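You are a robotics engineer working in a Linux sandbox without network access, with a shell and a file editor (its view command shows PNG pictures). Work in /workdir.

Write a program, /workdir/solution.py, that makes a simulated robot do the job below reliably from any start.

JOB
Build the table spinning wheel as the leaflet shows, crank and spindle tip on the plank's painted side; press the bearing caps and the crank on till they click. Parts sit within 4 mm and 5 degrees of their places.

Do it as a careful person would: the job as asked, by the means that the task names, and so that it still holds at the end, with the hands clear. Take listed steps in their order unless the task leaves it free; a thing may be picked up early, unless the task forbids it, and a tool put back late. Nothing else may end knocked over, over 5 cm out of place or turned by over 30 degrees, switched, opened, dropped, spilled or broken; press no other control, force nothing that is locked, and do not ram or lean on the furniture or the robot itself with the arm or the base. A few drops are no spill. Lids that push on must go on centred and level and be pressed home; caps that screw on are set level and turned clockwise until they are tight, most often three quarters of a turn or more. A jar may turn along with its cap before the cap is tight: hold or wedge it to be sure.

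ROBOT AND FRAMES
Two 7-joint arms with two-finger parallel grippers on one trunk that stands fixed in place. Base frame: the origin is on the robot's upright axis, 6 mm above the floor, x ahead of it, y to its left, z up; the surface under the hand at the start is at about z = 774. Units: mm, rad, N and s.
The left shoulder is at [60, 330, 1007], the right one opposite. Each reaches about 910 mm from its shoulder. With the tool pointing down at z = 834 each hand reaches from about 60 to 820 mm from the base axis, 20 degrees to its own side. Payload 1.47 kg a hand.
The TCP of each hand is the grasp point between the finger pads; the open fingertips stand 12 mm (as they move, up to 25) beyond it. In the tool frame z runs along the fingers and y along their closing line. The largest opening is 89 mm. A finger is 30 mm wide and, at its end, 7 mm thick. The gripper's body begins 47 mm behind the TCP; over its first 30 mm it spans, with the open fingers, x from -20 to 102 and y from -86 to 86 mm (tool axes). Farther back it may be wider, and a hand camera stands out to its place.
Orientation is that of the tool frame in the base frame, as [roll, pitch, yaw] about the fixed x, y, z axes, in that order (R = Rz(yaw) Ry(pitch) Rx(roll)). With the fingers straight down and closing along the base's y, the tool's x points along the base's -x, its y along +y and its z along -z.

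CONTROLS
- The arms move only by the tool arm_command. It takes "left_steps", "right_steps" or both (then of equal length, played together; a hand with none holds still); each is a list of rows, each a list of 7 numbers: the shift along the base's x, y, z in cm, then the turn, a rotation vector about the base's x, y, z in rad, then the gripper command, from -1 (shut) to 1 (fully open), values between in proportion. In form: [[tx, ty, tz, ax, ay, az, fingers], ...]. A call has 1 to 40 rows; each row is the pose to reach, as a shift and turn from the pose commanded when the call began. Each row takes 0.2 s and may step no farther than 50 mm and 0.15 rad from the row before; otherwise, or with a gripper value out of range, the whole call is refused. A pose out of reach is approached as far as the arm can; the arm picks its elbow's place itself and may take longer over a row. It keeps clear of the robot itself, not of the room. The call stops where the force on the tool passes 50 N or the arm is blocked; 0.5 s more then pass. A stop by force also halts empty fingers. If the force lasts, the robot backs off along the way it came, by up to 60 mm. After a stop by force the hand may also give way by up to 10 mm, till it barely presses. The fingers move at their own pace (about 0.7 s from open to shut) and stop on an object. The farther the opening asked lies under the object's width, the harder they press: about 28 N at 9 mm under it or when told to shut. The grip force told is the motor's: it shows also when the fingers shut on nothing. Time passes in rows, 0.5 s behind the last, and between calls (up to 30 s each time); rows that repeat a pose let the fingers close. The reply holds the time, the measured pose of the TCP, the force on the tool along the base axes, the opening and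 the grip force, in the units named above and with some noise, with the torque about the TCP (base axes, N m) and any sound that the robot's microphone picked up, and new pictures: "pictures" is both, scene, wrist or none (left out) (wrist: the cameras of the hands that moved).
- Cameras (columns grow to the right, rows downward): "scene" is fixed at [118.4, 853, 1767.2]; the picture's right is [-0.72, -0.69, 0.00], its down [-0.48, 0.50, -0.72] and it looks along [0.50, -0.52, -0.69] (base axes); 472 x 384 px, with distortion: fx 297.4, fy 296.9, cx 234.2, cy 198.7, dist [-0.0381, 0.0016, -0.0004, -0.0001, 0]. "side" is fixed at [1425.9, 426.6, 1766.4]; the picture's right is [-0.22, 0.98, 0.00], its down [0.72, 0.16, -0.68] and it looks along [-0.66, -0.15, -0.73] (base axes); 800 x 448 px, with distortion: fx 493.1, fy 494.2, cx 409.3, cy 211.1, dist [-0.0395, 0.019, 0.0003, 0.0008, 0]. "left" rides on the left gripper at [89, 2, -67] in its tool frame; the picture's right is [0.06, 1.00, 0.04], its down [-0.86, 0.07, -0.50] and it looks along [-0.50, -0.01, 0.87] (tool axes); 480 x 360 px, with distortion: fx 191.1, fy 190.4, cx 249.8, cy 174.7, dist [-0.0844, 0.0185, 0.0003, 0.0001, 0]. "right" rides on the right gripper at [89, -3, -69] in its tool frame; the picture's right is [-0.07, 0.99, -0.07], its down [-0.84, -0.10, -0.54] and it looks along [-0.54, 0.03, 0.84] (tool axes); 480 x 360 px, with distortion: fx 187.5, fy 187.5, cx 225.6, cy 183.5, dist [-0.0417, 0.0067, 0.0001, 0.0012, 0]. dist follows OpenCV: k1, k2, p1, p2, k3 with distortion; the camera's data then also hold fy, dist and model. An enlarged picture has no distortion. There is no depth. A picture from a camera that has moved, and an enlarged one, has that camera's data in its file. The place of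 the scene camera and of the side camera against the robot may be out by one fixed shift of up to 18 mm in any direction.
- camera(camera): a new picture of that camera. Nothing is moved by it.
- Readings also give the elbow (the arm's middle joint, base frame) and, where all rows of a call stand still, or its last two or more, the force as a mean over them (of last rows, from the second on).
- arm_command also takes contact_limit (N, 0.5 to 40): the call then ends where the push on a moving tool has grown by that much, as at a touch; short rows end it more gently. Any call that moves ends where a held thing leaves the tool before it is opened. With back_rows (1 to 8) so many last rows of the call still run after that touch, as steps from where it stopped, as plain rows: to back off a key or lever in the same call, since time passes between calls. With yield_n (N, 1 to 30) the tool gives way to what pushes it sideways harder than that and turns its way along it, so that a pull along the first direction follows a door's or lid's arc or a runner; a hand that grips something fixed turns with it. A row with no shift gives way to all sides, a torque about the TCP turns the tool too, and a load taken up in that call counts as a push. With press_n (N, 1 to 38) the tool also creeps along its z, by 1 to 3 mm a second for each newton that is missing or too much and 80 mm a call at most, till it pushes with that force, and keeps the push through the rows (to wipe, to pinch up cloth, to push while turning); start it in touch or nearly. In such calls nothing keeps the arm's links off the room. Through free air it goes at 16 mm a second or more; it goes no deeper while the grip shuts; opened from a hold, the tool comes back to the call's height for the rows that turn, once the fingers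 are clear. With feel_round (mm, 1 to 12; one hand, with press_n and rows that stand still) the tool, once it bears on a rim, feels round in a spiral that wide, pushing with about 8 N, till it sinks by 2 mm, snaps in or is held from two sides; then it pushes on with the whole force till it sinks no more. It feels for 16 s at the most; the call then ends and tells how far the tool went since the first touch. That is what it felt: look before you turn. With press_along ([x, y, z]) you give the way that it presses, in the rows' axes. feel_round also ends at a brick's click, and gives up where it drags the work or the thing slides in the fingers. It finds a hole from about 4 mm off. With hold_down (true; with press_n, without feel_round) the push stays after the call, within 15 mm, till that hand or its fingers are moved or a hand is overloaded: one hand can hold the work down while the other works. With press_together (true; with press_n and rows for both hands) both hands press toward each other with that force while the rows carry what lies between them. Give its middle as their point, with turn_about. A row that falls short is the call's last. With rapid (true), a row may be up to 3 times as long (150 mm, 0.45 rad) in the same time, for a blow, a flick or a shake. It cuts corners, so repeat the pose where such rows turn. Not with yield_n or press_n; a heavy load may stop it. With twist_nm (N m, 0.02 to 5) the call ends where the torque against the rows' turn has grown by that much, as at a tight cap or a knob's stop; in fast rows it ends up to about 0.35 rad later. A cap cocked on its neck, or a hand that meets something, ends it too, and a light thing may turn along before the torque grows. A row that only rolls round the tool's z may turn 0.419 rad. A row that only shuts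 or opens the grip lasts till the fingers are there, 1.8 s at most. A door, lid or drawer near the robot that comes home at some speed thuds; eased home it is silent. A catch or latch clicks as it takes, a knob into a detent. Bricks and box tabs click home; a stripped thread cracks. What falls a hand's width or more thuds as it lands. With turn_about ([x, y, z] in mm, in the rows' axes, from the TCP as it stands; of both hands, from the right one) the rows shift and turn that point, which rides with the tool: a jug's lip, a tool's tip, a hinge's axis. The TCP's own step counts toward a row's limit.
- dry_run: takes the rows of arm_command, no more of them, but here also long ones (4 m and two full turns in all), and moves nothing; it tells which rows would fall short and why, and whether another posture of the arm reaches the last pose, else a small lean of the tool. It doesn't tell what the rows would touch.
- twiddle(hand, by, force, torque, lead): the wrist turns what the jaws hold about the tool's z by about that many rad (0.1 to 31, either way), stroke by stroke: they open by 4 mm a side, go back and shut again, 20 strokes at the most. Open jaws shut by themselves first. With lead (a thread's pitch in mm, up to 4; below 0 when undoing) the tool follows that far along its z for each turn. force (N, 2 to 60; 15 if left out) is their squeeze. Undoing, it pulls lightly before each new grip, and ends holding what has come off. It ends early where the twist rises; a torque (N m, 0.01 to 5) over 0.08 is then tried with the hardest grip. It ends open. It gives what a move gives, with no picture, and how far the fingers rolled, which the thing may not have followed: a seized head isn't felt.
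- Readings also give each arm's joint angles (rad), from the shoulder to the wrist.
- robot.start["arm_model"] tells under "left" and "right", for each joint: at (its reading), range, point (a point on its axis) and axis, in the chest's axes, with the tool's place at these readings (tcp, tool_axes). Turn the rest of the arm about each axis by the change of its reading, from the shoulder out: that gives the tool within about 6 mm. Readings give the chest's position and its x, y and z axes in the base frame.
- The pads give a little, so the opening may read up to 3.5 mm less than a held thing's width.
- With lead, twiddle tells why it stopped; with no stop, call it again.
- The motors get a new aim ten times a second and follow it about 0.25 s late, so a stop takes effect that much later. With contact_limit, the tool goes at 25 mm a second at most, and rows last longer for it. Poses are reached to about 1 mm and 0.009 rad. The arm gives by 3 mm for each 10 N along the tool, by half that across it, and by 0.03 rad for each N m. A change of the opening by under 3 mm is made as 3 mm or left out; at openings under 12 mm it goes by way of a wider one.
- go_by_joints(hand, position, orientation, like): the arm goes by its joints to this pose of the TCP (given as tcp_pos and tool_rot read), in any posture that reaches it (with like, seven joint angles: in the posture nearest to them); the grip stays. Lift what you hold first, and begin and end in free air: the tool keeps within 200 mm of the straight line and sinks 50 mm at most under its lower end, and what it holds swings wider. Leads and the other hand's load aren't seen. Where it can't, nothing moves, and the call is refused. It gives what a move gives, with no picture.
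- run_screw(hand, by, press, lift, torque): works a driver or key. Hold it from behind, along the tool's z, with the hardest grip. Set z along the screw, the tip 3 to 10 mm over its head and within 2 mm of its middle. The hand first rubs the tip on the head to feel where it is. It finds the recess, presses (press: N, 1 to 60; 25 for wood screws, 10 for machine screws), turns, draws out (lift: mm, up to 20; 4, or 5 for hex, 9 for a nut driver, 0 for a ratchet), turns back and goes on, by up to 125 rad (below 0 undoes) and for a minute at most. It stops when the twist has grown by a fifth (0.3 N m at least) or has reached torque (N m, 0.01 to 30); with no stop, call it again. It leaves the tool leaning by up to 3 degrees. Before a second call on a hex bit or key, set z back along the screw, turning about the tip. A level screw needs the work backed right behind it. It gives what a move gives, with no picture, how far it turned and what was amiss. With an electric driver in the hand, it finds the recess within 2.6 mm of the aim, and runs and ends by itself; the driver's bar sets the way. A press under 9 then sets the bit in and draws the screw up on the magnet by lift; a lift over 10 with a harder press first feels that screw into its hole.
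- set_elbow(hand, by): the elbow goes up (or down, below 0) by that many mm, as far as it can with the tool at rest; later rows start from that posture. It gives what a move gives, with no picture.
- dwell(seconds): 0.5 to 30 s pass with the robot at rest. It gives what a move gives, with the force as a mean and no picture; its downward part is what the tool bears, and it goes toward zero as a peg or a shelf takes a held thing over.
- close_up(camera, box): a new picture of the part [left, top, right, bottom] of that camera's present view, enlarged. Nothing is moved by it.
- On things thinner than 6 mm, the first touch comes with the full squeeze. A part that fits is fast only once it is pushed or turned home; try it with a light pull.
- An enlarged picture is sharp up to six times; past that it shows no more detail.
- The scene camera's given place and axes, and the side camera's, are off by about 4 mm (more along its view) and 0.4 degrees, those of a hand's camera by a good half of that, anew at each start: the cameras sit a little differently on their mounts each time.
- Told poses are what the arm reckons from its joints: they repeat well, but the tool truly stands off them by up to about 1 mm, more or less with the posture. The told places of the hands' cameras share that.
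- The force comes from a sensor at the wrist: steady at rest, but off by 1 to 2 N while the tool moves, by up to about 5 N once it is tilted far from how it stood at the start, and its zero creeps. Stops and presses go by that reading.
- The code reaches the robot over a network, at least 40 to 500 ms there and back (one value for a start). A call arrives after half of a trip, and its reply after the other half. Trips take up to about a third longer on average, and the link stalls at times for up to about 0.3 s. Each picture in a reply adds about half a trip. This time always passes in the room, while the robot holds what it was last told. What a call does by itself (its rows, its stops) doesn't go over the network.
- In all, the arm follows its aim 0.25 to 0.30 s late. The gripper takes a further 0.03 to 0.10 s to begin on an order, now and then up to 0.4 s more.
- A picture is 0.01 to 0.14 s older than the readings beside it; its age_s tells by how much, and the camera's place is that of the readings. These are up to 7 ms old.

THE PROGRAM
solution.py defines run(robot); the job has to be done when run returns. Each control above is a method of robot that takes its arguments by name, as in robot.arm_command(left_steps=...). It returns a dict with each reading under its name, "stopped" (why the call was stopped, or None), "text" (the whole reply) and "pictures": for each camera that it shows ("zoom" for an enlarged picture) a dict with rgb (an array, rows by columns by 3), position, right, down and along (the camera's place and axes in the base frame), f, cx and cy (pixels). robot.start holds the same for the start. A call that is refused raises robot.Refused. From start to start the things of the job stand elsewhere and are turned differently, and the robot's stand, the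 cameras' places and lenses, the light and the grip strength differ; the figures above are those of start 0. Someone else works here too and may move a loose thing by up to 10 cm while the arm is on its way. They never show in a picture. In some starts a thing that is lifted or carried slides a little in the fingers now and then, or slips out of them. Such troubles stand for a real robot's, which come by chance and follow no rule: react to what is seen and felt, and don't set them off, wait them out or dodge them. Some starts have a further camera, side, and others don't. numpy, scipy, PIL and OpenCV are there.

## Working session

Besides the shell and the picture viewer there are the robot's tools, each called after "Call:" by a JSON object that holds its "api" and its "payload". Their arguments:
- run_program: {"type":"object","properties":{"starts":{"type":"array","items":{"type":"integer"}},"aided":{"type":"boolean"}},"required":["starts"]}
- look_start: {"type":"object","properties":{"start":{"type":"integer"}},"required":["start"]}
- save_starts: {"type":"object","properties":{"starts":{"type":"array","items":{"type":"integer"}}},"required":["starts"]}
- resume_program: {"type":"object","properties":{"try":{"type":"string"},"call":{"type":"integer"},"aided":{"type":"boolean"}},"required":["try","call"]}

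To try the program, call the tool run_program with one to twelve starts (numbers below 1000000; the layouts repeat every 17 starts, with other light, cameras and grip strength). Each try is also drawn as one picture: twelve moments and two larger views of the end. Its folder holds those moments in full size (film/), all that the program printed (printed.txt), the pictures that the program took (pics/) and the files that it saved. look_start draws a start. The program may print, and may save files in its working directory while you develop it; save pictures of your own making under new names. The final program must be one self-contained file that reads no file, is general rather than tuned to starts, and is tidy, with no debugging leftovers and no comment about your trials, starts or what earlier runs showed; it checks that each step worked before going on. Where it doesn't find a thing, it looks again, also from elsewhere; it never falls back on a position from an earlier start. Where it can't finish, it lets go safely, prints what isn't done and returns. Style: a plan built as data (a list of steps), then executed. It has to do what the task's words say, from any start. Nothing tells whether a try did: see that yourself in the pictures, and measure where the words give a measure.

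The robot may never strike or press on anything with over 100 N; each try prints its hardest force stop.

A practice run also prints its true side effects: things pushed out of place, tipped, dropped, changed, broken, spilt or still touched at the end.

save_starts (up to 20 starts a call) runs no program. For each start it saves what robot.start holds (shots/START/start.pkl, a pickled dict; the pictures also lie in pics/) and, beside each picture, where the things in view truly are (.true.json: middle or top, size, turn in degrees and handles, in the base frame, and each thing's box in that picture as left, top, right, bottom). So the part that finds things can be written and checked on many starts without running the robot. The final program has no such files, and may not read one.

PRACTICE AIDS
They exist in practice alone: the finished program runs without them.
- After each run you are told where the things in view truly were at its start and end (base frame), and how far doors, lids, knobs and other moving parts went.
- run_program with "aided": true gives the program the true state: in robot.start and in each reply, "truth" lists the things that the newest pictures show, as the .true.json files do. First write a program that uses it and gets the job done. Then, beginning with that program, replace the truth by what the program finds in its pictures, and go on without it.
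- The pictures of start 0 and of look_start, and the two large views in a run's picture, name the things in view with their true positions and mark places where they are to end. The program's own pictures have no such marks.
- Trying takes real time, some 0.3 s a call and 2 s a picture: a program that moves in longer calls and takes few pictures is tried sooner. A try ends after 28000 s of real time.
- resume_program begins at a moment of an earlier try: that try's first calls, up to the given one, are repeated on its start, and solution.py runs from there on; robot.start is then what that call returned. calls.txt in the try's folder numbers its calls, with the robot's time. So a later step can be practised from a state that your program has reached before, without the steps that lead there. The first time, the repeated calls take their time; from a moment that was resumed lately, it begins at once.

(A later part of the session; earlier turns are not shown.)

```bash
cd /workdir && cat src/a_*.py src/b_*.py src/c_*.py
```

```text
"""Builds the table spinning wheel with two arms, guided by the hand cameras.

Lengths are in mm, angles in rad, forces in N; a pose is a 4 x 4 matrix in the base frame.
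"""
import itertools
import re
from collections import Counter, namedtuple
from contextlib import suppress
from dataclasses import dataclass
from functools import cached_property, lru_cache

import cv2
import numpy as np
from scipy.optimize import least_squares
from scipy.spatial import ConvexHull, cKDTree
from scipy.spatial.transform import Rotation

# ---------------------------------------------------------------------------- poses

X, Y, Z = np.eye(3)
PI = np.pi
norm = np.linalg.norm
inv = np.linalg.inv


def unit(v):
    v = np.asarray(v, float)
    return v / np.maximum(norm(v, axis=-1, keepdims=True), 1e-9)


def dot(a, b):
    return (a * b).sum(-1)


def rot(vector):
    return Rotation.from_rotvec(vector).as_matrix()


def rotvec(matrix):
    return Rotation.from_matrix(matrix[..., :3, :3]).as_rotvec()


def angle(a, b):
    return np.arccos(np.clip(dot(unit(a), unit(b)), -1, 1))


def swing(a, b):
    """The shortest rotation that takes direction a to direction b."""
    axis = np.cross(a, b)
    if norm(axis) < 1e-9:
        axis = np.cross(a, X if abs(unit(a)[0]) < 0.9 else Y)
    return rot(unit(axis) * angle(a, b))


def pose(rotation=np.eye(3), position=(0, 0, 0)):
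    result = np.eye(4)
    result[:3, :3], result[:3, 3] = rotation, position
    return result


def apply(frame, points):
    return np.asarray(points, float) @ frame[:3, :3].T + frame[:3, 3]


def carried(tools, points):
    """Where points of the tool frame are, for one tool pose or many."""
    return points @ np.swapaxes(tools[..., :3, :3], -1, -2) + tools[..., None, :3, 3]


def shifted(frame, by):
    result = frame.copy()
    result[..., :3, 3] += by
    return result


def heading(frame):
    return np.arctan2(frame[1, 0], frame[0, 0])


def scaled(frame, scale):
    return pose(frame[:3, :3], frame[:3, 3] * scale)


def turned(frame, rotation, about):
    return pose(rotation, about - rotation @ about) @ frame


def motion(start, end):
    """The shift and the turn that lead from one pose to another."""
    return np.r_[(end - start)[:3, 3], rotvec(end @ inv(start))]


def part_way(start, end, share):
    by = motion(start, end) * share
    return pose(rot(by[3:]) @ start[:3, :3], start[:3, 3] + by[:3])


def spun(frame, turns):
    """The pose, turned about its own z in so many equal steps."""
    return np.array([frame @ pose(rot(Z * 2 * PI * k / turns)) for k in range(turns)])


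def circle(count):
    turn = np.arange(count) * 2 * PI / count
    return np.stack([np.cos(turn), np.sin(turn), 0 * turn], 1)


def grid(*axes):
    return np.stack(np.meshgrid(*axes, indexing="ij"), -1).reshape(-1, len(axes)).astype(float)


# ---------------------------------------------------------------------------- shapes

COLOURS = ("wood", "brown", "red", "green", "blue", "white", "brass")


class Shape:
    """A rigid thing: convex solids, with the edges and colours that a camera sees of them."""

    def __init__(self, scale=1.0, spacing=2.0):
        self.scale, self.spacing = scale, spacing
        self.planes, self.first_plane = np.zeros((0, 4), np.float32), []
        self.corners = self.surface = np.zeros((0, 3))
        self.lines = np.zeros((0, 9))   # point, tangent, way to the brighter side if known
        self.flanks = np.zeros((0, 6))  # point on a lathe axis, radius, the profile's direction
        self.skin = np.zeros((0, 4))    # point, colour

    @cached_property
    def middle(self):
        return (self.corners.min(0) + self.corners.max(0)) / 2

    @cached_property
    def radius(self):
        return norm(self.corners - self.middle, axis=1).max()

    @cached_property
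    def cloud(self):
        points = np.vstack([self.corners, self.lines[:, :3], self.surface])
        return points[np.unique(np.rint(points / 2.5), axis=0, return_index=True)[1]]

    def between(self, a, b, spacing=None):
        a, b = np.asarray(a, float), np.asarray(b, float)
        count = max(1, round(norm(b - a) / (spacing or self.spacing)))
        return a + np.multiply.outer((np.arange(count) + 0.5) / count, b - a)

    def solid(self, corners):
        corners = np.asarray(corners, float) * self.scale
        planes = ConvexHull(corners).equations
        planes = planes[np.unique(planes.round(4), axis=0, return_index=True)[1]]
        self.first_plane.append(len(self.planes))
        self.planes = np.vstack([self.planes, planes]).astype(np.float32)
        self.corners = np.vstack([self.corners, corners])

    def paint(self, points, colour):
        self.surface = np.vstack([self.surface, points * self.scale])
        if colour:
            rows = np.column_stack([points * self.scale, np.full(len(points), COLOURS.index(colour))])
            self.skin = np.vstack([self.skin, rows])

    def mark(self, points, tangent, bright):
        rows = np.hstack(np.broadcast_arrays(points * self.scale, tangent, bright))
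        self.lines = np.vstack([self.lines, rows])

    def line(self, a, b, bright=0 * Z):
        self.mark(self.between(a, b), unit(np.subtract(b, a)), bright)

    def ring(self, r, z, at=(0, 0), bright_out=0, bright_up=0):
        out = circle(max(10, round(2 * PI * r / self.spacing)))
        self.mark(out * r + [*at, z], np.cross(Z, out), out * bright_out + Z * bright_up)

    def rectangle(self, half_x, half_y, z, at=(0, 0), bright_out=0, bright_up=0):
        half = np.array([half_x, half_y, 0])
        for out in circle(4):
            middle, along = out * half + [*at, z], np.cross(Z, out) * half
            self.line(middle - along, middle + along, out * bright_out + Z * bright_up)

    def box(self, xs, ys, zs, colour=None):
        spans = xs, ys, zs
        self.solid(grid(*spans))
        for face in range(3):
            axes = [span if k == face else self.between(*span, 2 * self.spacing) for k, span in enumerate(spans)]
            self.paint(grid(*axes), colour)

    def outline(self, half_profile, half_y):
        """The edges of a profile (x, z) that is mirrored in x and drawn out along y."""
        profile = half_profile + [(-x, z) for x, z in reversed(half_profile)]
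        for (x0, z0), (x1, z1) in zip(profile, profile[1:] + profile[:1]):
            self.line((x0, -half_y, z0), (x0, half_y, z0))
            for y in (-half_y, half_y):
                self.line((x0, y, z0), (x1, y, z1))

    def lathe(self, profile, colour=None, rings=(), at=(0, 0)):
        """A body turned about z from its profile (r, z); rings are the profile's sharp corners."""
        for a, b in zip(profile, profile[1:]):
            self.solid(np.vstack([circle(12) * r + [*at, z] for r, z in (a, b)]))
            way = unit(np.subtract(b, a))
            rows = [[*np.array([*at, z, r]) * self.scale, *way] for r, z in self.between(a, b)]
            self.flanks = np.vstack([self.flanks, rows])
            for r, z in self.between(a, b, 2 * self.spacing):
                self.paint(circle(max(6, round(PI * r / self.spacing))) * r + [*at, z], colour)
        for index in rings:
            self.ring(*profile[index], at)

    def edges(self, eye):
        """The fixed edges and the outlines of the turned bodies, as seen from eye."""
        base, (r, dr, dz) = self.flanks[:, :3], self.flanks[:, 3:].T
        to_eye = eye - base
        cosine = (r + dr / dz * to_eye[:, 2]) / np.maximum(norm(to_eye[:, :2], axis=1), 1e-6)
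        rows = [self.lines]
        for side in (-1, 1):
            turn = np.arctan2(to_eye[:, 1], to_eye[:, 0]) + side * np.arccos(np.clip(cosine, -1, 1))
            out = np.stack([np.cos(turn), np.sin(turn), 0 * turn], 1)
            flank = np.hstack([base + out * r[:, None], out * dr[:, None] + np.outer(dz, Z), 0 * out])
            rows.append(flank[abs(cosine) < 0.97])
        return np.vstack(rows)

    def contains(self, points, depth):
        heights = points @ self.planes[:, :3].T + self.planes[:, 3]
        return np.maximum.reduceat(heights, self.first_plane, axis=1).min(1) < -depth

    def hides(self, points, eye, grown):
        """Which of the points have a solid between them and the eye."""
        hidden = norm(np.cross(unit(points - eye), self.middle - eye), axis=1) < self.radius + 1
        normals, offsets = self.planes[:, :3], self.planes[:, 3] - np.float32(grown)
        start = points[hidden].astype(np.float32) @ normals.T + offsets
        change = (normals @ eye.astype(np.float32) + offsets) - start
        crossing = -start / np.where(abs(change) < 1e-6, np.float32(1e-6), change)
        enter = np.maximum.reduceat(np.where(change <= -1e-6, crossing, 0), self.first_plane, axis=1)
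        leave = np.minimum.reduceat(np.where(change > -1e-6, crossing, 1), self.first_plane, axis=1)
        hidden[hidden] = (enter < leave).any(1)
        return hidden


TALL_SOCKETS = (-85, 36), (-85, -36)
SHORT_SOCKETS = (150, 26), (150, -26)
DISTAFF_HOLE = 60, 50
PEG = 60, -50
PLANK_SIZE = 380, 156, 26
BOARD_SIZE = 220, 280, 22
TENON = 16
USUAL_SCALE = 0.96


def plank_shape(scale):
    """Origin in the middle of the top face; the painted side, by the peg, is toward -y."""
    shape = Shape(scale)
    length, width, height = PLANK_SIZE
    shape.box((-length / 2, length / 2), (-width / 2, width / 2), (-height, 0))
    for sockets, half_x, half_y in ((TALL_SOCKETS, 11.5, 9.5), (SHORT_SOCKETS, 8.5, 7.5)):
        for at in sockets:
            shape.rectangle(half_x, half_y, 0, at, bright_out=1)
            shape.rectangle(half_x + 2.5, half_y + 2.5, 0, at, bright_out=-1)
    shape.ring(7.5, 0, DISTAFF_HOLE, bright_out=1)
    shape.ring(10, 0, DISTAFF_HOLE, bright_out=-1)
    shape.lathe([(4, 0), (4, 37), (2, 40)], at=PEG)
    return shape


def slab_shape(scale, length, width, height):
    shape = Shape(scale, 6)
    shape.box((-length / 2, length / 2), (-width / 2, width / 2), (-height, 0))
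    shape.outline([(length / 2, -height), (length / 2, 0)], width / 2)
    return shape


def cradle_shape(scale, half_length, inner, outer, height):
    shape = Shape(scale)
    for side in (-1, 1):
        shape.box((-half_length, half_length), (side * inner, side * outer), (0, height))
    return shape


def post_shape(scale, half_x, half_y, half_tenon, half_slot, slot, top):
    shape = Shape(scale)
    ys = -half_y, half_y
    shape.box((-half_tenon, half_tenon), ys, (0, TENON), "wood")
    shape.box((-half_x, half_x), ys, (TENON, slot), "wood")
    for side in (-1, 1):
        shape.box((side * half_slot, side * half_x), ys, (slot, top), "wood")
    shape.outline([(half_tenon, 0), (half_tenon, TENON), (half_x, TENON), (half_x, top - 0.3),
                   (half_slot + 2, top), (half_slot, top - 3), (half_slot, slot)], half_y)
    for z, colour in ((28.2, "red"), (33.2, "green"), (slot - 15, "red")):
        shape.skin = shape.skin[abs(shape.skin[:, 2] - z * scale) > 2]
        shape.paint(grid(shape.between(-half_x, half_x), ys, [z]), colour)
        shape.paint(grid((-half_x, half_x), shape.between(*ys), [z]), colour)
        for side in (-1, 1):
            shape.rectangle(half_x + 0.2, half_y + 0.2, z + 1.5 * side, bright_up=side)
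    return shape


def tall_post_shape(scale):
    return post_shape(scale, 15, 8, 10, 5.5, 122, 138)


def short_post_shape(scale):
    return post_shape(scale, 11, 6, 7, 3.5, 67, 79)


def wheel_shape(scale):
    """Origin in the hub, z toward the long end of the axle."""
    shape = Shape(scale, 4)
    out = circle(24)
    for a, b in zip(out, np.roll(out, 1, 0)):
        shape.solid([way * r + Z * z for way in (a, b) for r in (75.7, 88) for z in (-12, 12)])
    shape.paint(circle(60) * 88, "brown")
    for z in (-12, 12):
        shape.paint(circle(60) * 77 + Z * z, "brown")
        shape.ring(88, z)
        shape.ring(75, z)
        shape.ring(80.5, z, bright_out=1)
        shape.ring(82.5, z, bright_out=-1)
    for r in range(24, 75, 8):
        shape.paint(np.vstack([circle(r) * r + Z * z for z in (-6, 6)]), None)
    shape.spacing = 2
    shape.lathe([(9, -26), (20, -10), (20, 10), (9, 26)], "brown", rings=(0, 3))
    shape.lathe([(3.5, -49), (5, -47.5), (5, -26)], rings=(0,))
    shape.lathe([(5, 26), (5, 64.5), (3.5, 66)], rings=(2,))
    return shape


def cap_shape(scale):
    shape = Shape(scale, 1.5)
    shape.box((-18.7, 18.7), (-7.9, 7.9), (7.9, 11.2), "brass")
    for side in (-1, 1):
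        shape.box((side * 15.4, side * 19), (-7.9, 7.9), (0, 10.4), "brass")
    shape.outline([(15.4, 7.9), (15.4, 2), (16.8, 0), (19, 0), (19, 10.4), (18.7, 11.2)], 7.9)
    shape.lathe([(3.6, 11.2), (3.6, 15.4)])
    shape.lathe([(6.7, 15.4), (6.7, 23.2), (5.3, 24.8)], "brass", rings=(0, 2))
    return shape


def crank_shape(scale):
    """Origin in the mouth of the bore, z into the bore, x toward the handle."""
    shape = Shape(scale, 1.5)
    shape.lathe([(10.3, 0), (11.5, 1.2), (11.5, 17.5), (10.1, 19)], "red", rings=(0, 3))
    shape.box((10, 49), (-6, 6), (0, 7), "red")
    for z in (0.3, 6.7):
        shape.line((49, -5, z), (49, 5, z))
        for y in (-6, 6):
            shape.line((11, y, z), (48, y, z))
    shape.lathe([(4.5, 7), (7, 13), (7, 36), (4, 40)], "wood", rings=(0, 2, 3), at=(42, 0))
    return shape


def spindle_shape(scale):
    """Origin in the whorl, z toward the tip."""
    shape = Shape(scale)
    shape.lathe([(2, -41), (3, -39), (3, -19)], rings=(0,))
    shape.lathe([(7, -19), (13, -12.9), (13, -4), (10, 0), (13, 4), (13, 12.9), (7, 19)], "green", rings=(0, 1, 5, 6))
    shape.lathe([(3, 19), (3, 42)])
    shape.lathe([(3.5, 42), (6.3, 46), (7.7, 54), (6.3, 63), (3.2, 72)], "white", rings=(0, 4))
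    shape.lathe([(3, 72), (3, 76), (1.7, 86)], rings=(2,))
    return shape


def distaff_shape(scale):
    shape = Shape(scale)
    shape.lathe([(4, 0), (6, 3), (6, TENON)], "wood", rings=(0,))
    shape.lathe([(11, TENON), (11, 20), (7, 26), (8.6, 48), (6.9, 110), (12, 115), (12, 119)], "wood", rings=(0, 1, 5, 6))
    shape.lathe([(5, 119), (5, 161), (2, 165)], "wood", rings=(0, 2))
    for z in (45, 52):
        shape.paint(circle(24) * 8.8 + Z * z, "red")
        for side in (-1, 1):
            shape.ring(8.6, z + 0.9 * side, bright_up=side)
    return shape


def cone_shape(scale):
    shape = Shape(scale)
    shape.lathe([(15.5, 0), (21.5, 9), (23, 18), (22, 27), (19, 40), (13, 53), (9, 58)], "white", rings=(0,))
    shape.paint(circle(60) * 23.6 + Z * 27, "red")
    shape.ring(24.4, 26.6)
    shape.ring(6.5, 0, bright_out=1)
    shape.ring(5.4, 58, bright_out=1)
    return shape


def bobbin_shape(scale):
    shape = Shape(scale)
    shape.lathe([(15.7, 4), (15.7, 42)], "blue", rings=(0, 1))
    for z, end in ((0, 0), (42, 46)):
        shape.lathe([(17, z), (17, z + 4)], "wood", rings=(0, 1))
        shape.paint(circle(24) * 11 + Z * end, "wood")
        shape.ring(6, end, bright_out=1)
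    return shape


# ---------------------------------------------------------------------------- the parts and the plan

UPRIGHT, LEVEL = np.eye(3), rot(X * PI / 2)
ROUND = 24
Grip = namedtuple("Grip", "point closing width cost")


def grips_round(point, width, cost, count):
    """Grips from so many sides on something that is round about z."""
    return tuple(Grip(point, closing, width, cost) for closing in circle(2 * count)[:count])


@dataclass(frozen=True, eq=False)
class Kind:
    name: str
    shape: object
    turns: int          # in so many turns about its z it looks the same
    stored: np.ndarray  # its pose on a parts board
    downs: tuple        # what may point down when it lies loose; it is set down on the first
    grips: tuple
    cradle: tuple = ()  # half length, inner and outer half gap and height of the cheeks that it is stored in
    tips: tuple = ()    # how far the closing fingers may tip it in its cradle
    play: float = 5     # the room between it and each open finger

    @property
    def round(self):
        return self.turns == ROUND or self is WHEEL

    def alike(self, frame, other):
        """Of the poses in which the part looks as it does at the frame, the one nearest to the other."""
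        if self.round:
            return pose(swing(other[:3, 2], frame[:3, 2]) @ other[:3, :3], frame[:3, 3])
        return min(spun(frame, self.turns), key=lambda choice: norm(choice - other))


TALL_POST = Kind("tall post", tall_post_shape, 2, pose(UPRIGHT, Z * -17), (Y, X, -Z),
                 (Grip(Z * 119, Y, 16, 0), Grip(Z * 119, X, 30, 0.2), Grip(Z * 78, Y, 16, 0.4), Grip(Z * 78, X, 30, 0.5),
                  Grip(Z * 40, Y, 16, 2), Grip(Z * 40, X, 30, 2)))
SHORT_POST = Kind("short post", short_post_shape, 2, pose(UPRIGHT, Z * -17), (Y, X, -Z),
                  (Grip(Z * 64, X, 22, 0), Grip(Z * 64, Y, 12, 1), Grip(Z * 24, X, 22, 2), Grip(Z * 24, Y, 12, 2)))
WHEEL = Kind("wheel", wheel_shape, 1, pose(LEVEL, Z * 92), (-Y, (0, -0.41, -0.91), (0, -0.54, 0.84)),
             (*(Grip(out * 81, Z, 24, abs(out[0])) for out in circle(16)[2:7]),
              *grips_round(Z * 40, 10, 12, 4), *grips_round(Z * -40, 10, 12, 4)),
             cradle=(45, 28, 46, 98), tips=(0.05, 0.1, 0.15), play=18)
CAP = Kind("bearing cap", cap_shape, 2, pose(), (-Z, Y, X, (0.73, 0, 0.68), Z),
           (Grip(Z * 8, X, 38, 0), Grip(Z * 11, Y, 16, 0.6), *grips_round(Z * 22, 13.4, 1.2, 8)))
CRANK = Kind("crank", crank_shape, 1, pose(), (-Z, (0.11, 1, 0), (0.11, -1, 0), (-0.42, 0, 0.91)),
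             (Grip(Z * 11, Y, 23, 0), *grips_round(Z * 16, 23, 0.9, 6), *grips_round(X * 42 + Z * 28, 14, 2.5, 4)))
SPINDLE = Kind("spindle", spindle_shape, ROUND, pose(LEVEL, Z * 22.8), (-Y, (0, -1, 0.15)),
               (Grip(Z * 0, X, 26, 0), Grip(Z * 54, X, 15.4, 1.5)), cradle=(12, 22, 30, 28))
DISTAFF = Kind("distaff", distaff_shape, ROUND, pose(UPRIGHT, Z * -17), (Y,),
               (Grip(Z * 146, X, 10, 0), Grip(Z * 85, X, 16, 1), Grip(Z * 48, X, 17, 2)))
CONE = Kind("wool cone", cone_shape, ROUND, pose(), (-Z, (0, 1, 0.17), Z), (Grip(Z * 22, X, 46, 0), Grip(Z * 29, Z, 58, 3)))
BOBBIN = Kind("bobbin", bobbin_shape, ROUND, pose(), (-Z, Y),
              (Grip(Z * 42, X, 34, 0), Grip(Z * 4, X, 34, 1.5), Grip(Z * 23, Z, 46, 2)))
WHEEL_PARTS = TALL_POST, WHEEL, CAP  # these share one parts board, the rest the other


@dataclass(frozen=True, eq=False)
class Step:
    name: str
    kind: Kind
    seat: np.ndarray      # the part's place in the plank's frame
    depth: float          # how far it slides in
    on: tuple = ()        # the steps whose parts bear it, if the plank does not
    way: tuple = (0, 0, -1)
    press_at: float = 0   # where on its z the part is pressed till it clicks, if it does
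    back_at: float = 0    # where on its z the bearer has to be held against that push


PLAN = [
    Step("rear tall post", TALL_POST, pose(UPRIGHT, (*TALL_SOCKETS[0], -TENON)), TENON),
    Step("front tall post", TALL_POST, pose(UPRIGHT, (*TALL_SOCKETS[1], -TENON)), TENON),
    Step("wheel", WHEEL, pose(LEVEL, (-85, 0, 110)), 16, ("rear tall post", "front tall post")),
    Step("rear cap", CAP, pose(UPRIGHT, (*TALL_SOCKETS[0], 115)), 7, ("rear tall post",), press_at=25),
    Step("front cap", CAP, pose(UPRIGHT, (*TALL_SOCKETS[1], 115)), 7, ("front tall post",), press_at=25),
    Step("crank", CRANK, pose(LEVEL @ rot(-Z * PI / 2), (-85, -53.5, 110)), 13, ("wheel",),
         way=(0, 1, 0), press_at=19, back_at=-49),
    Step("rear short post", SHORT_POST, pose(UPRIGHT, (*SHORT_SOCKETS[0], -TENON)), TENON),
    Step("front short post", SHORT_POST, pose(UPRIGHT, (*SHORT_SOCKETS[1], -TENON)), TENON),
    Step("spindle", SPINDLE, pose(LEVEL, (150, 0, 53.5)), 12, ("rear short post", "front short post")),
    Step("distaff", DISTAFF, pose(UPRIGHT, (*DISTAFF_HOLE, -TENON)), TENON),
    Step("wool cone", CONE, pose(UPRIGHT, (*DISTAFF_HOLE, 102.5)), 46, ("distaff",)),
    Step("bobbin", BOBBIN, pose(UPRIGHT, (*PEG, 0)), 40),
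]
```

```bash
cd /workdir && cat src/d_*.py src/e_*.py
```

```text
# ---------------------------------------------------------------------------- seeing

DIRECTIONS = 12
Fit = namedtuple("Fit", "pose support seen information")


def camera_pose(picture):
    axes = np.column_stack([picture["right"], picture["down"], picture["along"]])
    return pose(rot(rotvec(axes)), picture["position"])


def ramp(value, low, high):
    return np.clip((value - low) / (high - low), 0, 1)


def colour_likeness(rgb):
    """For each of COLOURS, how well each pixel agrees with it (0 to 1)."""
    hue, saturation, value = cv2.split(cv2.cvtColor(rgb, cv2.COLOR_RGB2HSV))

    def band(low, high, soft):
        off = abs((hue - (low + high) / 2 + 180) % 360 - 180) - (high - low) / 2
        return ramp(off, soft, 0)

    lit = ramp(value, 0.06, 0.14)
    return [lit * like for like in (
        band(22, 46, 8) * ramp(saturation, 0.05, 0.15),
        band(5, 30, 10) * ramp(saturation, 0.2, 0.45),
        band(-25, 15, 9) * ramp(saturation, 0.45, 0.68),
        band(75, 185, 25) * ramp(saturation, 0.1, 0.25),
        band(200, 255, 20) * ramp(saturation, 0.2, 0.35),
        ramp(saturation, 0.6, 0.4) * ramp(value, 0.15, 0.35),
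        band(25, 48, 8) * ramp(saturation, 0.5, 0.78))]


class View:
    """An enlarged picture of a hand camera, with the camera's corrected pose."""

    def __init__(self, picture, correction, balance):
        self.told = camera_pose(picture)
        self.pose = self.told @ correction
        self.f = picture["f"]
        self.centre = np.array([picture["cx"], picture["cy"]]) - 0.5
        self.rgb = np.asarray(picture["rgb"], np.float32) / 255
        self.size = np.array(self.rgb.shape[1::-1])
        self.lab = cv2.GaussianBlur(cv2.cvtColor(self.rgb, cv2.COLOR_RGB2Lab), (0, 0), 0.8)
        self.balance = balance
        self.cached_cues = {}

    @property
    def eye(self):
        return self.pose[:3, 3]

    def local(self, points):
        return (points - self.eye) @ self.pose[:3, :3]

    def project(self, points):
        local = self.local(points)
        return local[..., :2] / np.maximum(local[..., 2:], 1) * self.f + self.centre

    def pixel_size(self, points):
        return np.maximum(self.local(points)[..., 2], 1) / self.f

    def frames(self, points):
        pixels = self.project(points)
        return ((pixels > 2) & (pixels < self.size - 3)).all(-1)

    def on_level(self, pixels, z):
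        rays = np.column_stack([(pixels - self.centre) / self.f, np.ones(len(pixels))]) @ self.pose[:3, :3].T
        return self.eye + rays * ((z - self.eye[2]) / np.minimum(rays[:, 2:], -1e-3))

    def unhidden(self, shape, frame, points, blockers):
        """Which of these points of the shape show in the picture."""
        points = apply(frame, points)
        keep = self.frames(points)
        for solid, place in [(shape, frame), *(blocker for blocker in blockers if blocker[0] is not shape)]:
            back = inv(place)
            keep[keep] = ~solid.hides(apply(back, points[keep]), apply(back, self.eye), -0.25 if solid is shape else -1)
        return keep

    def edges(self, shape, frame, blockers, most=None):
        """The visible edge points, their normals in the picture, and which way along them is brighter."""
        rows = thinned(shape.edges(apply(inv(frame), self.eye)), most)
        rows = rows[self.unhidden(shape, frame, rows[:, :3], blockers)]
        points = apply(frame, rows[:, :3])
        pixels = self.project(points)
        along = self.project(points + rows[:, 3:6] @ frame[:3, :3].T) - pixels
        normals = unit(along)[:, ::-1] * [1, -1]
        bright = np.sign(dot(self.project(points + rows[:, 6:] @ frame[:3, :3].T) - pixels, normals))
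        keep = norm(along, axis=1) * self.pixel_size(points) > 0.25
        return points[keep], normals[keep], bright[keep]

    def skin(self, shape, frame, blockers, most=None):
        rows = thinned(shape.skin, most)
        rows = rows[self.unhidden(shape, frame, rows[:, :3], blockers)]
        return apply(frame, rows[:, :3]), rows[:, 3].astype(int)

    def match(self, points, normals, bright, reach):
        """How far along its normal (mm) each point's edge shows, and how clearly (0 to 1)."""
        size = self.pixel_size(points)
        width = np.maximum(reach / size, 1.2)[:, None]
        half = int(min(np.median(width) * 1.5, 30)) + 3
        offsets = np.arange(-half, half + 1.0)
        line = self.project(points)[:, None] + normals[:, None] * offsets[:, None]
        aside = (normals[:, ::-1] * [1, -1])[:, None]
        profile = sum(cv2.remap(self.lab, (line + aside * k).astype(np.float32), None, cv2.INTER_LINEAR,
                                borderMode=cv2.BORDER_REPLICATE) for k in (-2, -0.7, 0.7, 2)) / 4
        change = profile[:, 2:] - profile[:, :-2]
        strength = norm(change, axis=2)
        before, here, after = strength[:, :-2], strength[:, 1:-1], strength[:, 2:]
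        peak = (here >= before) & (here > after) & (change[:, 1:-1, 0] * bright[:, None] >= 0)
        where = offsets[2:-2] + 0.5 * (before - after) / np.minimum(before - 2 * here + after, -1e-6) * peak
        clarity = peak * here ** 2 / (here ** 2 + 3.5 ** 2) * (abs(where) < 1.5 * width)
        best = np.arange(len(points)), (clarity * here ** 0.3 * np.exp(-(where / width) ** 2)).argmax(1)
        return where[best] * size, clarity[best]

    def cues(self, shrink):
        """Maps of the shrunk picture: an edge in each direction, then the likeness to each colour."""
        if shrink not in self.cached_cues:
            rgb = cv2.resize(self.rgb, None, fx=1 / shrink, fy=1 / shrink, interpolation=cv2.INTER_AREA)
            lab = cv2.GaussianBlur(cv2.cvtColor(rgb, cv2.COLOR_RGB2Lab), (0, 0), 0.6)
            gx, gy = (cv2.Scharr(lab, -1, *order) / 16 for order in ((1, 0), (0, 1)))
            xx, xy, yy = dot(gx, gx), dot(gx, gy), dot(gy, gy)
            total = xx + yy + 1e-6
            maps = []
            for c, s, _ in circle(2 * DIRECTIONS)[:DIRECTIONS]:
                share = (xx * c * c + 2 * xy * c * s + yy * s * s) / total
                edge = cv2.dilate(share ** 6 * total / (total + 5.0 ** 2), np.ones((2, 2)))
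                maps.append(cv2.blur(edge, (2, 2), anchor=(0, 0)))
            maps = np.pad(np.array(maps + colour_likeness(rgb * np.float32(self.balance))), ((0, 0), (1, 1), (1, 1)))
            self.cached_cues[shrink] = (maps * 255).astype(np.uint8)
        return self.cached_cues[shrink]

    def likeness(self, shape, frame, shifts, step, blockers):
        """How well the picture agrees with the shape at each shift of its pose (0 to 1)."""
        shrink = max(1.0, round(2 * 0.6 * step / self.pixel_size(apply(frame, shape.middle))) / 2)
        cues = self.cues(shrink)
        moves = (shifts @ self.pose[:3, :3]).astype(np.float32)
        centre = ((self.centre + 0.5) / shrink + 1).astype(np.float32)

        def mean_cue(points, channels):
            if len(points) < 6:
                return np.zeros(len(shifts))
            local = self.local(points).astype(np.float32)
            gain = np.float32(self.f / shrink) / np.maximum(local[:, 2:] + moves[:, 2], 1)
            u, v = (np.clip((local[:, k, None] + moves[:, k]) * gain + centre[k], 0, cues.shape[2 - k] - 1)
                    .astype(np.int32) for k in (0, 1))
            index = (channels.astype(np.int32)[:, None] * cues.shape[1] + v) * cues.shape[2] + u
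            return cues.take(index).sum(0, dtype=np.int32) / (255 * (len(points) + 2))

        points, normals, _ = self.edges(shape, frame, blockers, 200)
        directions = np.rint(np.arctan2(normals[:, 1], normals[:, 0]) * DIRECTIONS / PI) % DIRECTIONS
        spots, colours = self.skin(shape, frame, blockers, 80)
        return mean_cue(points, directions) * (0.3 + 0.7 * mean_cue(spots, DIRECTIONS + colours))


def thinned(rows, most):
    if most is None or len(rows) <= most:
        return rows
    return rows[(np.arange(most) * 0.6180339887 % 1 * len(rows)).astype(int)]


def fit(shape, start, sights, slack, axes=np.eye(3), pivot=None, reaches=(3, 2, 1.2, 0.8, 0.6)):
    """Moves a pose till the shape's edges lie on those of the pictures.

    sights are pairs of a view and what may hide the shape in it. slack is how far the start may
    be off: three shifts along the axes, then three turns round them at the pivot.
    """
    pivot = shape.middle if pivot is None else pivot
    frame = start.copy()
    whiten = np.kron(np.eye(2), axes.T) / np.asarray(slack, float)[:, None]
    for reach in reaches:
        centre = apply(frame, pivot)
        rows = []
        for view, blockers in sights:
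            points, normals, bright = view.edges(shape, frame, blockers)
            if len(points):
                slopes = (view.project(points) - view.centre) / view.f
                push = np.column_stack([normals, -dot(normals, slopes)]) @ view.pose[:3, :3].T
                rows.append(np.column_stack([push, np.cross(points - centre, push), view.pixel_size(points),
                                             *view.match(points, normals, bright, reach)]))
        if not rows:
            return Fit(start, 0.0, 0, np.zeros((6, 6)))
        rows = np.vstack(rows)
        jacobian, (size, gap, clarity) = rows[:, :6], rows[:, 6:].T
        drift = whiten @ np.r_[centre - apply(start, pivot), rotvec(frame @ inv(start))]
        move = np.zeros(6)
        for tolerance in (1.5, 0.8, 0.5, 0.4):
            miss = (gap - jacobian @ move) / (tolerance * np.maximum(reach, 1.5 * size))
            weighted = jacobian.T * (clarity / (1 + miss ** 2) ** 2 / (0.5 ** 2 + size ** 2))
            move = np.linalg.solve(weighted @ jacobian + whiten.T @ whiten, weighted @ gap - whiten.T @ drift)
        frame = shifted(turned(frame, rot(move[3:]), centre), move[:3])
    support = np.mean(clarity * (abs(gap - jacobian @ move) < np.maximum(0.5, size)))
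    return Fit(frame, support, len(rows), weighted @ jacobian)


# ---------------------------------------------------------------------------- the gripper

FULL_OPENING = 89.0
LEAST_GAP = 1.5
USUAL_EYE = np.array([89.0, 0, -68])


def fingertip(opening):
    """How far the fingertips stand beyond the TCP; they swing on links 55 mm long."""
    return np.sqrt(55 ** 2 - (opening / 2 - 8.9) ** 2) - 30


def gripper_boxes(opening):
    """The hand as boxes (x range, y range, z range) in the tool frame; the first twelve are the fingers."""
    tip, pad = fingertip(opening), opening / 2
    finger = [((-15, 15), (pad, pad + 7), (tip - 38, tip)),
              ((-8, 8), (pad + 7, pad + 14), (tip - 50, tip - 8)),
              ((-15, 15), (pad + 4, pad + 19), (tip - 53, tip - 38)),
              ((-15, 15), (pad + 6, pad + 28), (tip - 62, tip - 49)),
              ((-12, 12), (pad + 8, pad + 49 - opening / 13), (tip - 85, tip - 58)),
              ((-15, 15), (10, max(pad + 8, 26)), (-50, tip - 50))]
    boxes = [(xs, sorted(side * y for y in ys), zs) for xs, ys, zs in finger for side in (-1, 1)]
    return np.array(boxes + [((-25, 29), (-50, 50), (-75, -47)),
                             ((-30, 32), (-51, 51), (-105, -75)),
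                             ((-38, 38), (-51, 51), (-150, -105)),
                             ((-56, -29), (-18, 18), (-118, -78)),
                             ((78, 112), (-17, 17), (-96, -59)),
                             ((38, 85), (-8, 8), (-125, -85)),
                             ((-46, 46), (-46, 46), (-290, -150))], np.float32)


@lru_cache(None)
def gripper_shape(opening):
    """What the hand hides from its own camera."""
    shape = Shape()
    for box in gripper_boxes(opening)[:13]:
        shape.solid(grid(*(box + [-1.8, 1.8])))
    return shape


@lru_cache(None)
def gripper_points(opening):
    points = []
    for box in gripper_boxes(opening):
        spacing = 8 if box[2, 1] > -40 else 15
        inside = grid(*[np.linspace(low, high, int((high - low) / spacing) + 2) for low, high in box])
        points.append(inside[np.isclose(inside[:, :, None], box).any((1, 2))])
    return np.vstack(points)


def gripper_gap(tool, opening, cloud):
    """The distance from the hand to the nearest of the points, up to 20 mm."""
    local = ((cloud - tool[:3, 3]) @ tool[:3, :3]).astype(np.float32)
    local = local[(abs(local - [28, 0, -130]) < [104, opening / 2 + 70, 175]).all(1)]
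    boxes = gripper_boxes(opening)
    outside = np.maximum(abs(local[:, None] - boxes.mean(2)) - np.ptp(boxes, axis=2) / 2, 0)
    return float(np.sqrt(np.einsum("pbk,pbk->pb", outside, outside).min(initial=400)))


def passing_gap(tools, opening, cloud):
    """How near the hand comes to the points on straight ways through the poses."""
    points = np.vstack([apply(tool, gripper_points(opening)) for tool in tools])
    cloud = cloud[((cloud > points.min(0) - 20) & (cloud < points.max(0) + 20)).all(1)]
    least = gripper_gap(tools[0], opening, cloud)
    for a, b in zip(tools, tools[1:]):
        count = int(np.ceil(norm((b - a)[:3, 3]) / 12))
        for k in range(count):
            if least < LEAST_GAP:
                return least
            least = min(least, gripper_gap(part_way(a, b, (k + 1) / count), opening, cloud))
    return least
```

```bash
cd /workdir && cat src/f_*.py src/g_*.py
```

```text
# ---------------------------------------------------------------------------- the arms

UPPER_ARM, ELBOW_OFFSET, FOREARM, FOREARM_OFFSET, WRIST_OFFSET, HAND_LENGTH = 293, 52.5, 342.5, 77.5, 76, 246.8
LONGEST_STRETCH = 636
LINK_RADIUS = 56
DOWN = np.diag([1.0, -1.0, -1.0])
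Posture = namedtuple("Posture", "stretch bend twist roll radial wrist elbow")


class Trouble(Exception):
    """Something did not go as planned; the step may be tried again."""


class OutOfReach(Trouble):
    """No hand gets to the place of a part."""


class Hemmed(Trouble):
    """There is no room for the fingers round a part."""


class Arm:
    """One arm with its gripper and camera. All arms share the newest readings."""

    def __init__(self, robot, name, readings):
        self.robot, self.name, self.readings = robot, name, readings
        self.side = 1 if name == "left" else -1
        self.shoulder = np.add(readings["chest position"], robot.start["arm_model"][name]["point"][0])
        self.lens = robot.start["pictures"].get(name) or robot.camera(camera=name)["pictures"][name]
        self.mount = inv(self.pose) @ camera_pose(self.lens)
        self.correction, self.balance = np.eye(4), np.ones(3)
        self.asked_opening = self.opening
        self.rest = pose(rot(Z * 0.6 * self.side) @ DOWN, self.shoulder + [410, 310 * self.side, 120])
        self.load, self.way_back, self.heard_click = None, [], False

    def reading(self, what):
        return np.array(self.readings[f"{self.name}_{what}"], float)

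    @property
    def pose(self):
        return pose(Rotation.from_euler("xyz", self.reading("tool_rot")).as_matrix(), self.reading("tcp_pos"))

    @property
    def opening(self):
        return float(self.reading("gripper_width"))

    @property
    def parked(self):
        return norm((self.pose - self.rest)[:3, 3]) < 30

    @property
    def wound(self):
        """Whether the upper arm has turned so far about itself that the elbow may swing down."""
        return abs(self.reading("joint angles")[2]) > 0.95

    @property
    def dropped(self):
        return bool(self.load) and self.opening < 0.4 * self.load.width

    @property
    def force(self):
        return self.reading("ft_force")

    @property
    def body(self):
        """Points on the hand and on what it holds, or in the room between its empty fingers, in the tool frame."""
        opening = round(max(self.opening, self.asked_opening))
        if self.load:
            return np.vstack([gripper_points(opening), apply(self.load.offset, thinned(self.load.part.shape.cloud, 1500))])
        return np.vstack([gripper_points(opening), grid((-15, 0, 15), np.linspace(-52, 52, 11), [fingertip(18)])])

    def posture(self, tools):
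        """The arm's posture, elbow up, for one tool pose or many."""
        x, z, position = (tools[..., :3, k] for k in (0, 2, 3))
        upper, fore = np.hypot(UPPER_ARM, ELBOW_OFFSET), np.hypot(FOREARM, FOREARM_OFFSET)
        flange = position - HAND_LENGTH * z - self.shoulder
        forearm = unit(flange * [1, 1, 0])
        for _ in range(7):
            radial = unit(forearm - dot(forearm, z)[..., None] * z)
            wrist = flange - WRIST_OFFSET * radial
            stretch, out = norm(wrist, axis=-1), unit(wrist * [1, 1, 0])
            corner = np.arccos(np.clip((fore ** 2 + stretch ** 2 - upper ** 2) / (2 * fore * stretch), -1, 1))
            slope = (angle(wrist, Z) + corner)[..., None]
            lean = slope + np.arctan2(FOREARM_OFFSET, FOREARM)
            forearm = out * np.sin(lean) + Z * np.cos(lean)
        elbow = wrist - fore * (out * np.sin(slope) + Z * np.cos(slope))
        roll = np.arctan2(dot(np.cross(radial, x), z), dot(radial, x))
        twist = angle(np.cross(forearm, z), np.cross(Z, out))
        return Posture(stretch, angle(forearm, z), twist, roll, radial, wrist + self.shoulder, elbow + self.shoulder)

    def strain(self, tools, leeway=0):
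        """A cost for awkward postures; infinite where the pose is out of reach."""
        posture = self.posture(tools)
        out = norm((posture.wrist - self.shoulder)[..., :2], axis=-1)
        cost = (0.1 * abs(posture.roll) + 3 * np.maximum(abs(posture.roll) - 2.6, 0)
                + 0.02 * np.maximum(posture.stretch - 600, 0) + 2 * np.maximum(0.7 - posture.bend, 0)
                + 0.005 * np.maximum(280 - out, 0))
        reached = ((posture.stretch < LONGEST_STRETCH + 5 * leeway) & (posture.twist < 1.6 + 0.3 * leeway)
                   & (posture.bend > 0.35 - 0.15 * leeway) & (posture.bend < 2.8)
                   & (out > 210 - 30 * leeway) & (posture.wrist[..., 0] > 180 - 20 * leeway))
        return np.where(reached, cost, np.inf)

    def eased(self, tools, pivots):
        """The poses, leant about the pivots toward the shoulder where the arm would be overstretched."""
        for _ in range(2):
            posture = self.posture(tools)
            axis = np.cross(unit(posture.wrist - self.shoulder), posture.wrist + WRIST_OFFSET * posture.radial - pivots)
            by = np.clip((posture.stretch - LONGEST_STRETCH) / np.maximum(norm(axis, axis=-1), 100), 0, 0.12)
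            turn, tools = rot(unit(axis) * by[..., None]), shifted(tools, -pivots)
            tools[..., :3, :] = turn @ tools[..., :3, :]
            tools = shifted(tools, pivots)
        return tools

    def links(self, tools):
        """Points along the middle of the wrist and the forearm."""
        posture = self.posture(tools)
        flange = posture.wrist + WRIST_OFFSET * posture.radial
        return np.concatenate([np.linspace(flange, posture.wrist, 3, axis=-2),
                               np.linspace(posture.wrist, posture.elbow, 10, axis=-2)], axis=-2)

    def spine(self, tools):
        """Points along the middle of the whole arm, and in its camera."""
        hand = np.vstack([np.outer(np.linspace(-250, 0, 6), Z), self.mount[:3, 3]])
        return np.concatenate([carried(tools, hand), self.links(tools)], axis=-2)

    def cloud(self, tool, body):
        """Points on the whole arm, with the tool at that pose."""
        ball = np.vstack([circle(16) * np.cos(up) + Z * np.sin(up) for up in np.linspace(-1.2, 1.2, 7)])
        return np.vstack([apply(tool, body), *(centre + ball * LINK_RADIUS for centre in self.links(tool))])

    def sweep(self, stations):
        """Closely spaced poses through four stations, with the wrist rolling the way its joint allows."""
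        rolls = self.posture(np.array(stations)).roll
        rolled = -self.side * self.reading("joint angles")[6]
        rolls = np.r_[np.unwrap([rolled, *rolls[:2]])[1:], np.unwrap(rolls[:1:-1])[::-1]]
        path = [stations[0][None]]
        for a, b, roll_a, roll_b in zip(stations, stations[1:], rolls, rolls[1:]):
            distance = norm((b - a)[:3, 3])
            count = int(max(distance / 12, (abs(roll_b - roll_a) + 2 * angle(a[:3, 2], b[:3, 2])) / 0.07)) + 1
            share = np.arange(1, count + 1) / count
            tools = a + (b - a) * share[:, None, None]
            z = tools[:, :3, 2] = unit(tools[:, :3, 2])
            roll, radial = (roll_a + (roll_b - roll_a) * share)[:, None], self.posture(tools).radial
            tools[:, :3, 0] = radial * np.cos(roll) + np.cross(z, radial) * np.sin(roll)
            tools[:, :3, 1] = np.cross(z, tools[:, :3, 0])
            path.append(tools)
        return np.concatenate(path)

    def steps(self, rows):
        """Rows of shift (mm) and turn from the commanded pose, as the robot takes them."""
        fingers = float(np.clip(2 * self.asked_opening / FULL_OPENING - 1, -1, 1))
        return {f"{self.name}_steps": [[*(np.array(row) / [10, 10, 10, 1, 1, 1]).tolist(), fingers] for row in rows]}

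    def command(self, rows, **options):
        return self.digest(self.robot.arm_command(**self.steps(rows), **options))

    def digest(self, reply):
        self.readings.update(reply)
        self.heard_click |= bool(re.search(r"heard:.*(snap|click)", reply["text"]))
        if self.dropped:
            raise Trouble(f"the {self.load.part.kind.name} left the fingers")
        return reply

    def follow(self, path, pace=35.0, turn_pace=0.13):
        """Moves through the poses in free air, by at most so much a row."""
        path = np.array([self.pose, *path])
        moves = np.array([motion(a, b) for a, b in zip(path, path[1:])])
        lengths = np.maximum(norm(moves[:, :3], axis=1) / pace, norm(moves[:, 3:], axis=1) / turn_pace)
        marks = np.r_[0, np.cumsum(lengths + 1e-9)]
        ease = min(0.5, marks[-1] / 3)
        stops = np.r_[np.linspace(ease, marks[-1] - ease, int(marks[-1] - 2 * ease) + 2), marks[-1]]
        poses = []
        for place in np.interp(stops, marks, np.arange(len(marks))):
            k = min(int(place), len(moves) - 1)
            poses.append(part_way(path[k], path[k + 1], place - k))
        base = path[0]
        for first in range(0, len(poses), 40):
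            chunk = poses[first:first + 40]
            reply = self.command([motion(base, tool) for tool in chunk])
            base = chunk[-1]
            if reply["stopped"]:
                raise Trouble(reply["stopped"])
            if "out of reach" in reply["text"]:
                raise Trouble(f"the {self.name} arm fell short")

    def nudge(self, shift, turn=(0, 0, 0), pace=20.0, **options):
        count = min(40, int(max(norm(shift) / pace, norm(turn) / 0.1)) + 1)
        return self.command(np.outer(np.arange(1, count + 1) / count, np.r_[shift, turn]), **options)

    def settle(self, target, point=(0, 0, 0)):
        """Goes to a pose nearby and corrects it till the given point of the tool frame is right."""
        for _ in range(3):
            if (norm(apply(target, point) - apply(self.pose, point)) < 0.3
                    and norm(rotvec(target @ inv(self.pose))) < 0.008):
                return
            self.follow([target], pace=15)

    def grip(self, opening):
        self.asked_opening = min(opening, FULL_OPENING)
        return self.command(np.zeros((2, 6)))

    def unwind(self):
        """Brings the elbow back over the line from shoulder to wrist; only in free air."""
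        posture, joints = self.posture(self.pose), self.reading("joint angles")
        out = unit((posture.wrist - self.shoulder) * [1, 1, 0])
        upper = posture.elbow - self.shoulder
        like = [-self.side * np.arctan2(out[1], out[0]),
                np.arctan2(upper @ out, upper[2]) - np.arctan2(ELBOW_OFFSET, UPPER_ARM),
                0, joints[3], 0, posture.bend, -self.side * np.clip(posture.roll, -2.9, 2.9)]
        self.digest(self.robot.go_by_joints(hand=self.name, position=self.reading("tcp_pos").tolist(),
                                            orientation=self.reading("tool_rot").tolist(),
                                            like=[float(joint) for joint in like]))

    def look(self, points, margin=6.0):
        """An enlarged picture that takes in the points and so many mm round them."""
        camera, lens = self.pose @ self.mount @ self.correction, self.lens
        local = apply(inv(camera), np.atleast_2d(points))
        local = np.vstack([local + way * margin for way in circle(4)])
        slopes = np.clip(local[:, :2] / np.maximum(local[:, 2:], 10), -1.4, 1.4)
        squared = dot(slopes, slopes)[:, None]
        k1, k2 = lens.get("dist", (0, 0))[:2]
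        pixels = slopes * (1 + k1 * squared + k2 * squared ** 2) * lens["f"] + [lens["cx"], lens["cy"]]
        size = np.array(lens["rgb"].shape[1::-1])
        low, high = np.clip(pixels.min(0), 0, size), np.clip(pixels.max(0), 0, size)
        half = size / 2 * max(((high - low) / size).max(), 1 / 6)
        middle = np.clip((low + high) / 2, half, size - half)
        box = np.rint(np.r_[middle - half, middle + half]).astype(int).tolist()
        return View(self.robot.close_up(camera=self.name, box=box)["pictures"]["zoom"], self.correction, self.balance)

    def viewpoints(self, target, distance):
        """Tool poses from which the camera has the target in its free field at that distance."""
        choices = grid(np.arange(24) * PI / 12, np.arange(-0.8, 0.5, 0.2), (-0.35, 0, 0.35), (-0.45, -0.1))
        tools = np.tile(np.eye(4), (len(choices), 1, 1))
        tools[:, :3, :3] = Rotation.from_euler("ZYX", choices[:, :3]).as_matrix() @ DOWN
        seen_at = apply(self.mount, unit(np.outer(choices[:, 3], Y) + Z) * distance)
        tools[:, :3, 3] = target - np.einsum("nij,nj->ni", tools[:, :3, :3], seen_at)
        return tools[np.isfinite(self.strain(tools))]


# ---------------------------------------------------------------------------- finding things

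SOCKETS = np.array([(x, y, 0.0) for x, y in (*TALL_SOCKETS, *SHORT_SOCKETS, DISTAFF_HOLE)])
BOARD_COLOUR = np.array([0.75, 0.63, 0.42])


def white_balance(view, board_points):
    """The gains that give the board its usual colour."""
    columns, rows = np.rint(view.project(board_points[view.frames(board_points)])).astype(int).T
    return BOARD_COLOUR / np.median(view.rgb[rows, columns], axis=0)


def plan_view(view, image, centre, half, cell):
    """The image as seen straight from above on the level of centre, and the place of each cell."""
    steps = np.arange(-half, half, cell)
    places = (grid(steps, steps, [0]) + centre).reshape(len(steps), len(steps), 3)
    pixels = view.project(places).astype(np.float32)
    return cv2.remap(image, pixels, None, cv2.INTER_LINEAR, borderMode=cv2.BORDER_REPLICATE), places


def spot_plank(view, centre, scale):
    """A rough pose of the plank from its five dark sockets in bright frames, or None."""
    light, places = plan_view(view, np.ascontiguousarray(view.lab[..., 0]), centre, 450, 1.5)
    frames = cv2.dilate(light, np.ones((6, 6)))
    around = np.sort([np.roll(frames, np.rint(way[:2] * 7).astype(int), (0, 1)) for way in circle(8)], axis=0)[1]
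    hole = cv2.GaussianBlur(light, (0, 0), 2.2)
    contrast = cv2.GaussianBlur((around - hole) / (around + 15), (0, 0), 1)
    peaks = np.argwhere((contrast == cv2.dilate(contrast, np.ones((11, 11)))) & (contrast > 0.2))
    peaks = peaks[np.argsort(-contrast[tuple(peaks.T)])[:60]]
    spots, pattern = places[tuple(peaks.T)] @ [1, 1j, 0], SOCKETS @ [1, 1j, 0] * scale
    best, found = 3.5, None
    for a, b in itertools.permutations(spots, 2):
        gain = (b - a) / (pattern[3] - pattern[0])
        if 0.85 < abs(gain) < 1.15:
            matched = spots[abs((a + gain * (pattern - pattern[0]))[:, None] - spots).argmin(1)]
            gain, origin = np.polyfit(pattern, matched, 1)
            miss = abs(gain * pattern + origin - matched).max()
            if miss < best:
                position = view.eye + ([origin.real, origin.imag, centre[2]] - view.eye) / abs(gain)
                best, found = miss, pose(rot(Z * np.angle(gain)), position)
    return found


Sighting = namedtuple("Sighting", "arm camera plank scale information")


def calibrate(sightings, arms, felt_heights=()):
    """The plank's pose and size and the cameras' true seats, from views of the plank and touches on it."""
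    arm_noise = np.diag([0.3, 0.3, 0.3, 0.0007, 0.0007, 0.0007]) ** 2
    whiteners = [inv(np.linalg.cholesky(inv(seen.information) + arm_noise)) for seen in sightings]

    def unpack(x):
        seats = {arm: pose(rot(seat[3:]), seat[:3]) for arm, seat in zip(arms, x[5:].reshape(-1, 6))}
        return pose(rot(Z * x[3]), x[:3]), x[4], seats

    def misses(x):
        plank, scale, seats = unpack(x)
        rows = [x[5:] / ([4, 4, 8, 0.006, 0.006, 0.006] * len(arms)), [(scale - USUAL_SCALE) / 0.03],
                np.subtract(felt_heights, plank[2, 3]) / 0.4]
        for seen, whiten in zip(sightings, whiteners):
            found = seen.camera @ seats[seen.arm] @ scaled(seen.plank, scale / seen.scale)
            rows.append(whiten @ np.r_[(found - plank)[:3, 3], rotvec(found @ inv(plank))])
        return np.concatenate(rows)

    last = sightings[-1].camera @ sightings[-1].plank
    start = np.r_[last[:3, 3], heading(last), sightings[-1].scale, np.zeros(6 * len(arms))]
    solution = least_squares(misses, start, x_scale="jac")
    return *unpack(solution.x), abs(solution.fun).max()


def resting(shape, down):
    """The shape's pose when it rests on z = 0 with that direction down."""
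    rotation = swing(down, -Z)
    return pose(rotation, [*(rotation @ -shape.middle)[:2], -(shape.corners @ rotation[2]).min()])


def leanings(kind, scale):
    """Poses in which a part leans on something, with its lowest point on z = 0."""
    shape, sides = kind.shape(scale), [-Y] if kind.round else circle(8)[:8 // kind.turns]
    slopes = np.linspace(-PI / 2, PI / 2, int(PI * shape.radius / 13) + 3)[1:-1]
    return [resting(shape, side * np.cos(slope) + Z * np.sin(slope)) for side in sides for slope in slopes]


def headings(frame, turns, count):
    """The pose turned about the vertical in so many steps, but for those that look alike."""
    span = 2 * PI / (turns if abs(frame[2, 2]) > 0.99 else 1)
    count = max(1, round(count * span / (2 * PI))) if span > 1 else 1
    return [pose(rot(Z * span * k / count)) @ frame for k in range(count)]


def search(shape, turns, rests, spots, sights, step, most=5):
    """The likeliest distinct poses of a shape that rests in one of these ways on one of the spots."""
    found = []
    tiles = np.unique((spots - spots.min(0)) // (50 * step), axis=0, return_inverse=True)[1].ravel()
    frames = [frame for rest in rests for frame in
              headings(rest, turns, 3.5 * norm(apply(rest, shape.corners)[:, :2], axis=1).max() / step)]
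    for tile in (spots[tiles == k] for k in np.unique(tiles)):
        middle = tile.mean(0)
        for frame in frames:
            scores = np.mean([np.sqrt(view.likeness(shape, shifted(frame, middle), tile - middle, step, []))
                              for view, _ in sights], axis=0)
            found.append((scores.max(), shifted(frame, tile[scores.argmax()])))
    distinct = []
    for _, frame in sorted(found, key=lambda entry: -entry[0]):
        if len(distinct) < most and all(norm(apply(frame - other, shape.corners), axis=1).max() > 4 * step
                                        for other in distinct):
            distinct.append(frame)
    return distinct


def agreement(shape, result, sights, enough=30):
    """How well a fitted shape's edges and colours agree with the pictures (0 to 1); less if not enough points show."""
    likes = [np.zeros(1)]
    for view, blockers in sights:
        spots, colours = view.skin(shape, result.pose, blockers, 300)
        columns, rows = np.rint(view.project(spots) + 1).astype(int).T
        likes.append(view.cues(1.0)[DIRECTIONS + colours, rows, columns] / 255)
    colour = np.concatenate(likes).mean() if len(shape.skin) else 1
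    return result.support * min(1, result.seen / enough) * (0.3 + 0.7 * colour)


def refit(shape, frame, sights, slack, axes=np.eye(3), pivot=None, slide=12):
    """The pose and agreement of a shape that may have slid and turned a little.

    It slides along the first two axes, and turns about the third or about its own z.
    """
    pivot = shape.middle if pivot is None else pivot
    shifts = grid(*[np.arange(-slide, slide + 1)] * 2, [0]) @ axes.T
    pitch = min(0.08, 2 / norm(shape.corners - pivot, axis=1).max())
    hinges = [axes[:, 2], frame[:3, 2]] if abs(axes[:, 2] @ frame[:3, 2]) < 0.9 else [axes[:, 2]]
    starts = [turned(frame, rot(hinge * pitch * k), apply(frame, pivot)) for hinge in hinges for k in range(-7, 8)]
    scores = np.array([sum(view.likeness(shape, start, shifts, 1.3, blockers) for view, blockers in sights)
                       for start in starts])
    start, shift = np.unravel_index(scores.argmax(), scores.shape)
    stayed, moved = (fit(shape, start, sights, slack, axes, pivot, (2.5, 2, 1.5, 1, 0.8, 0.6))
                     for start in (frame, shifted(starts[start], shifts[shift])))
    best = moved if agreement(shape, moved, sights, 120) > 1.1 * agreement(shape, stayed, sights) + 0.05 else stayed
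    return best.pose, agreement(shape, best, sights)
```

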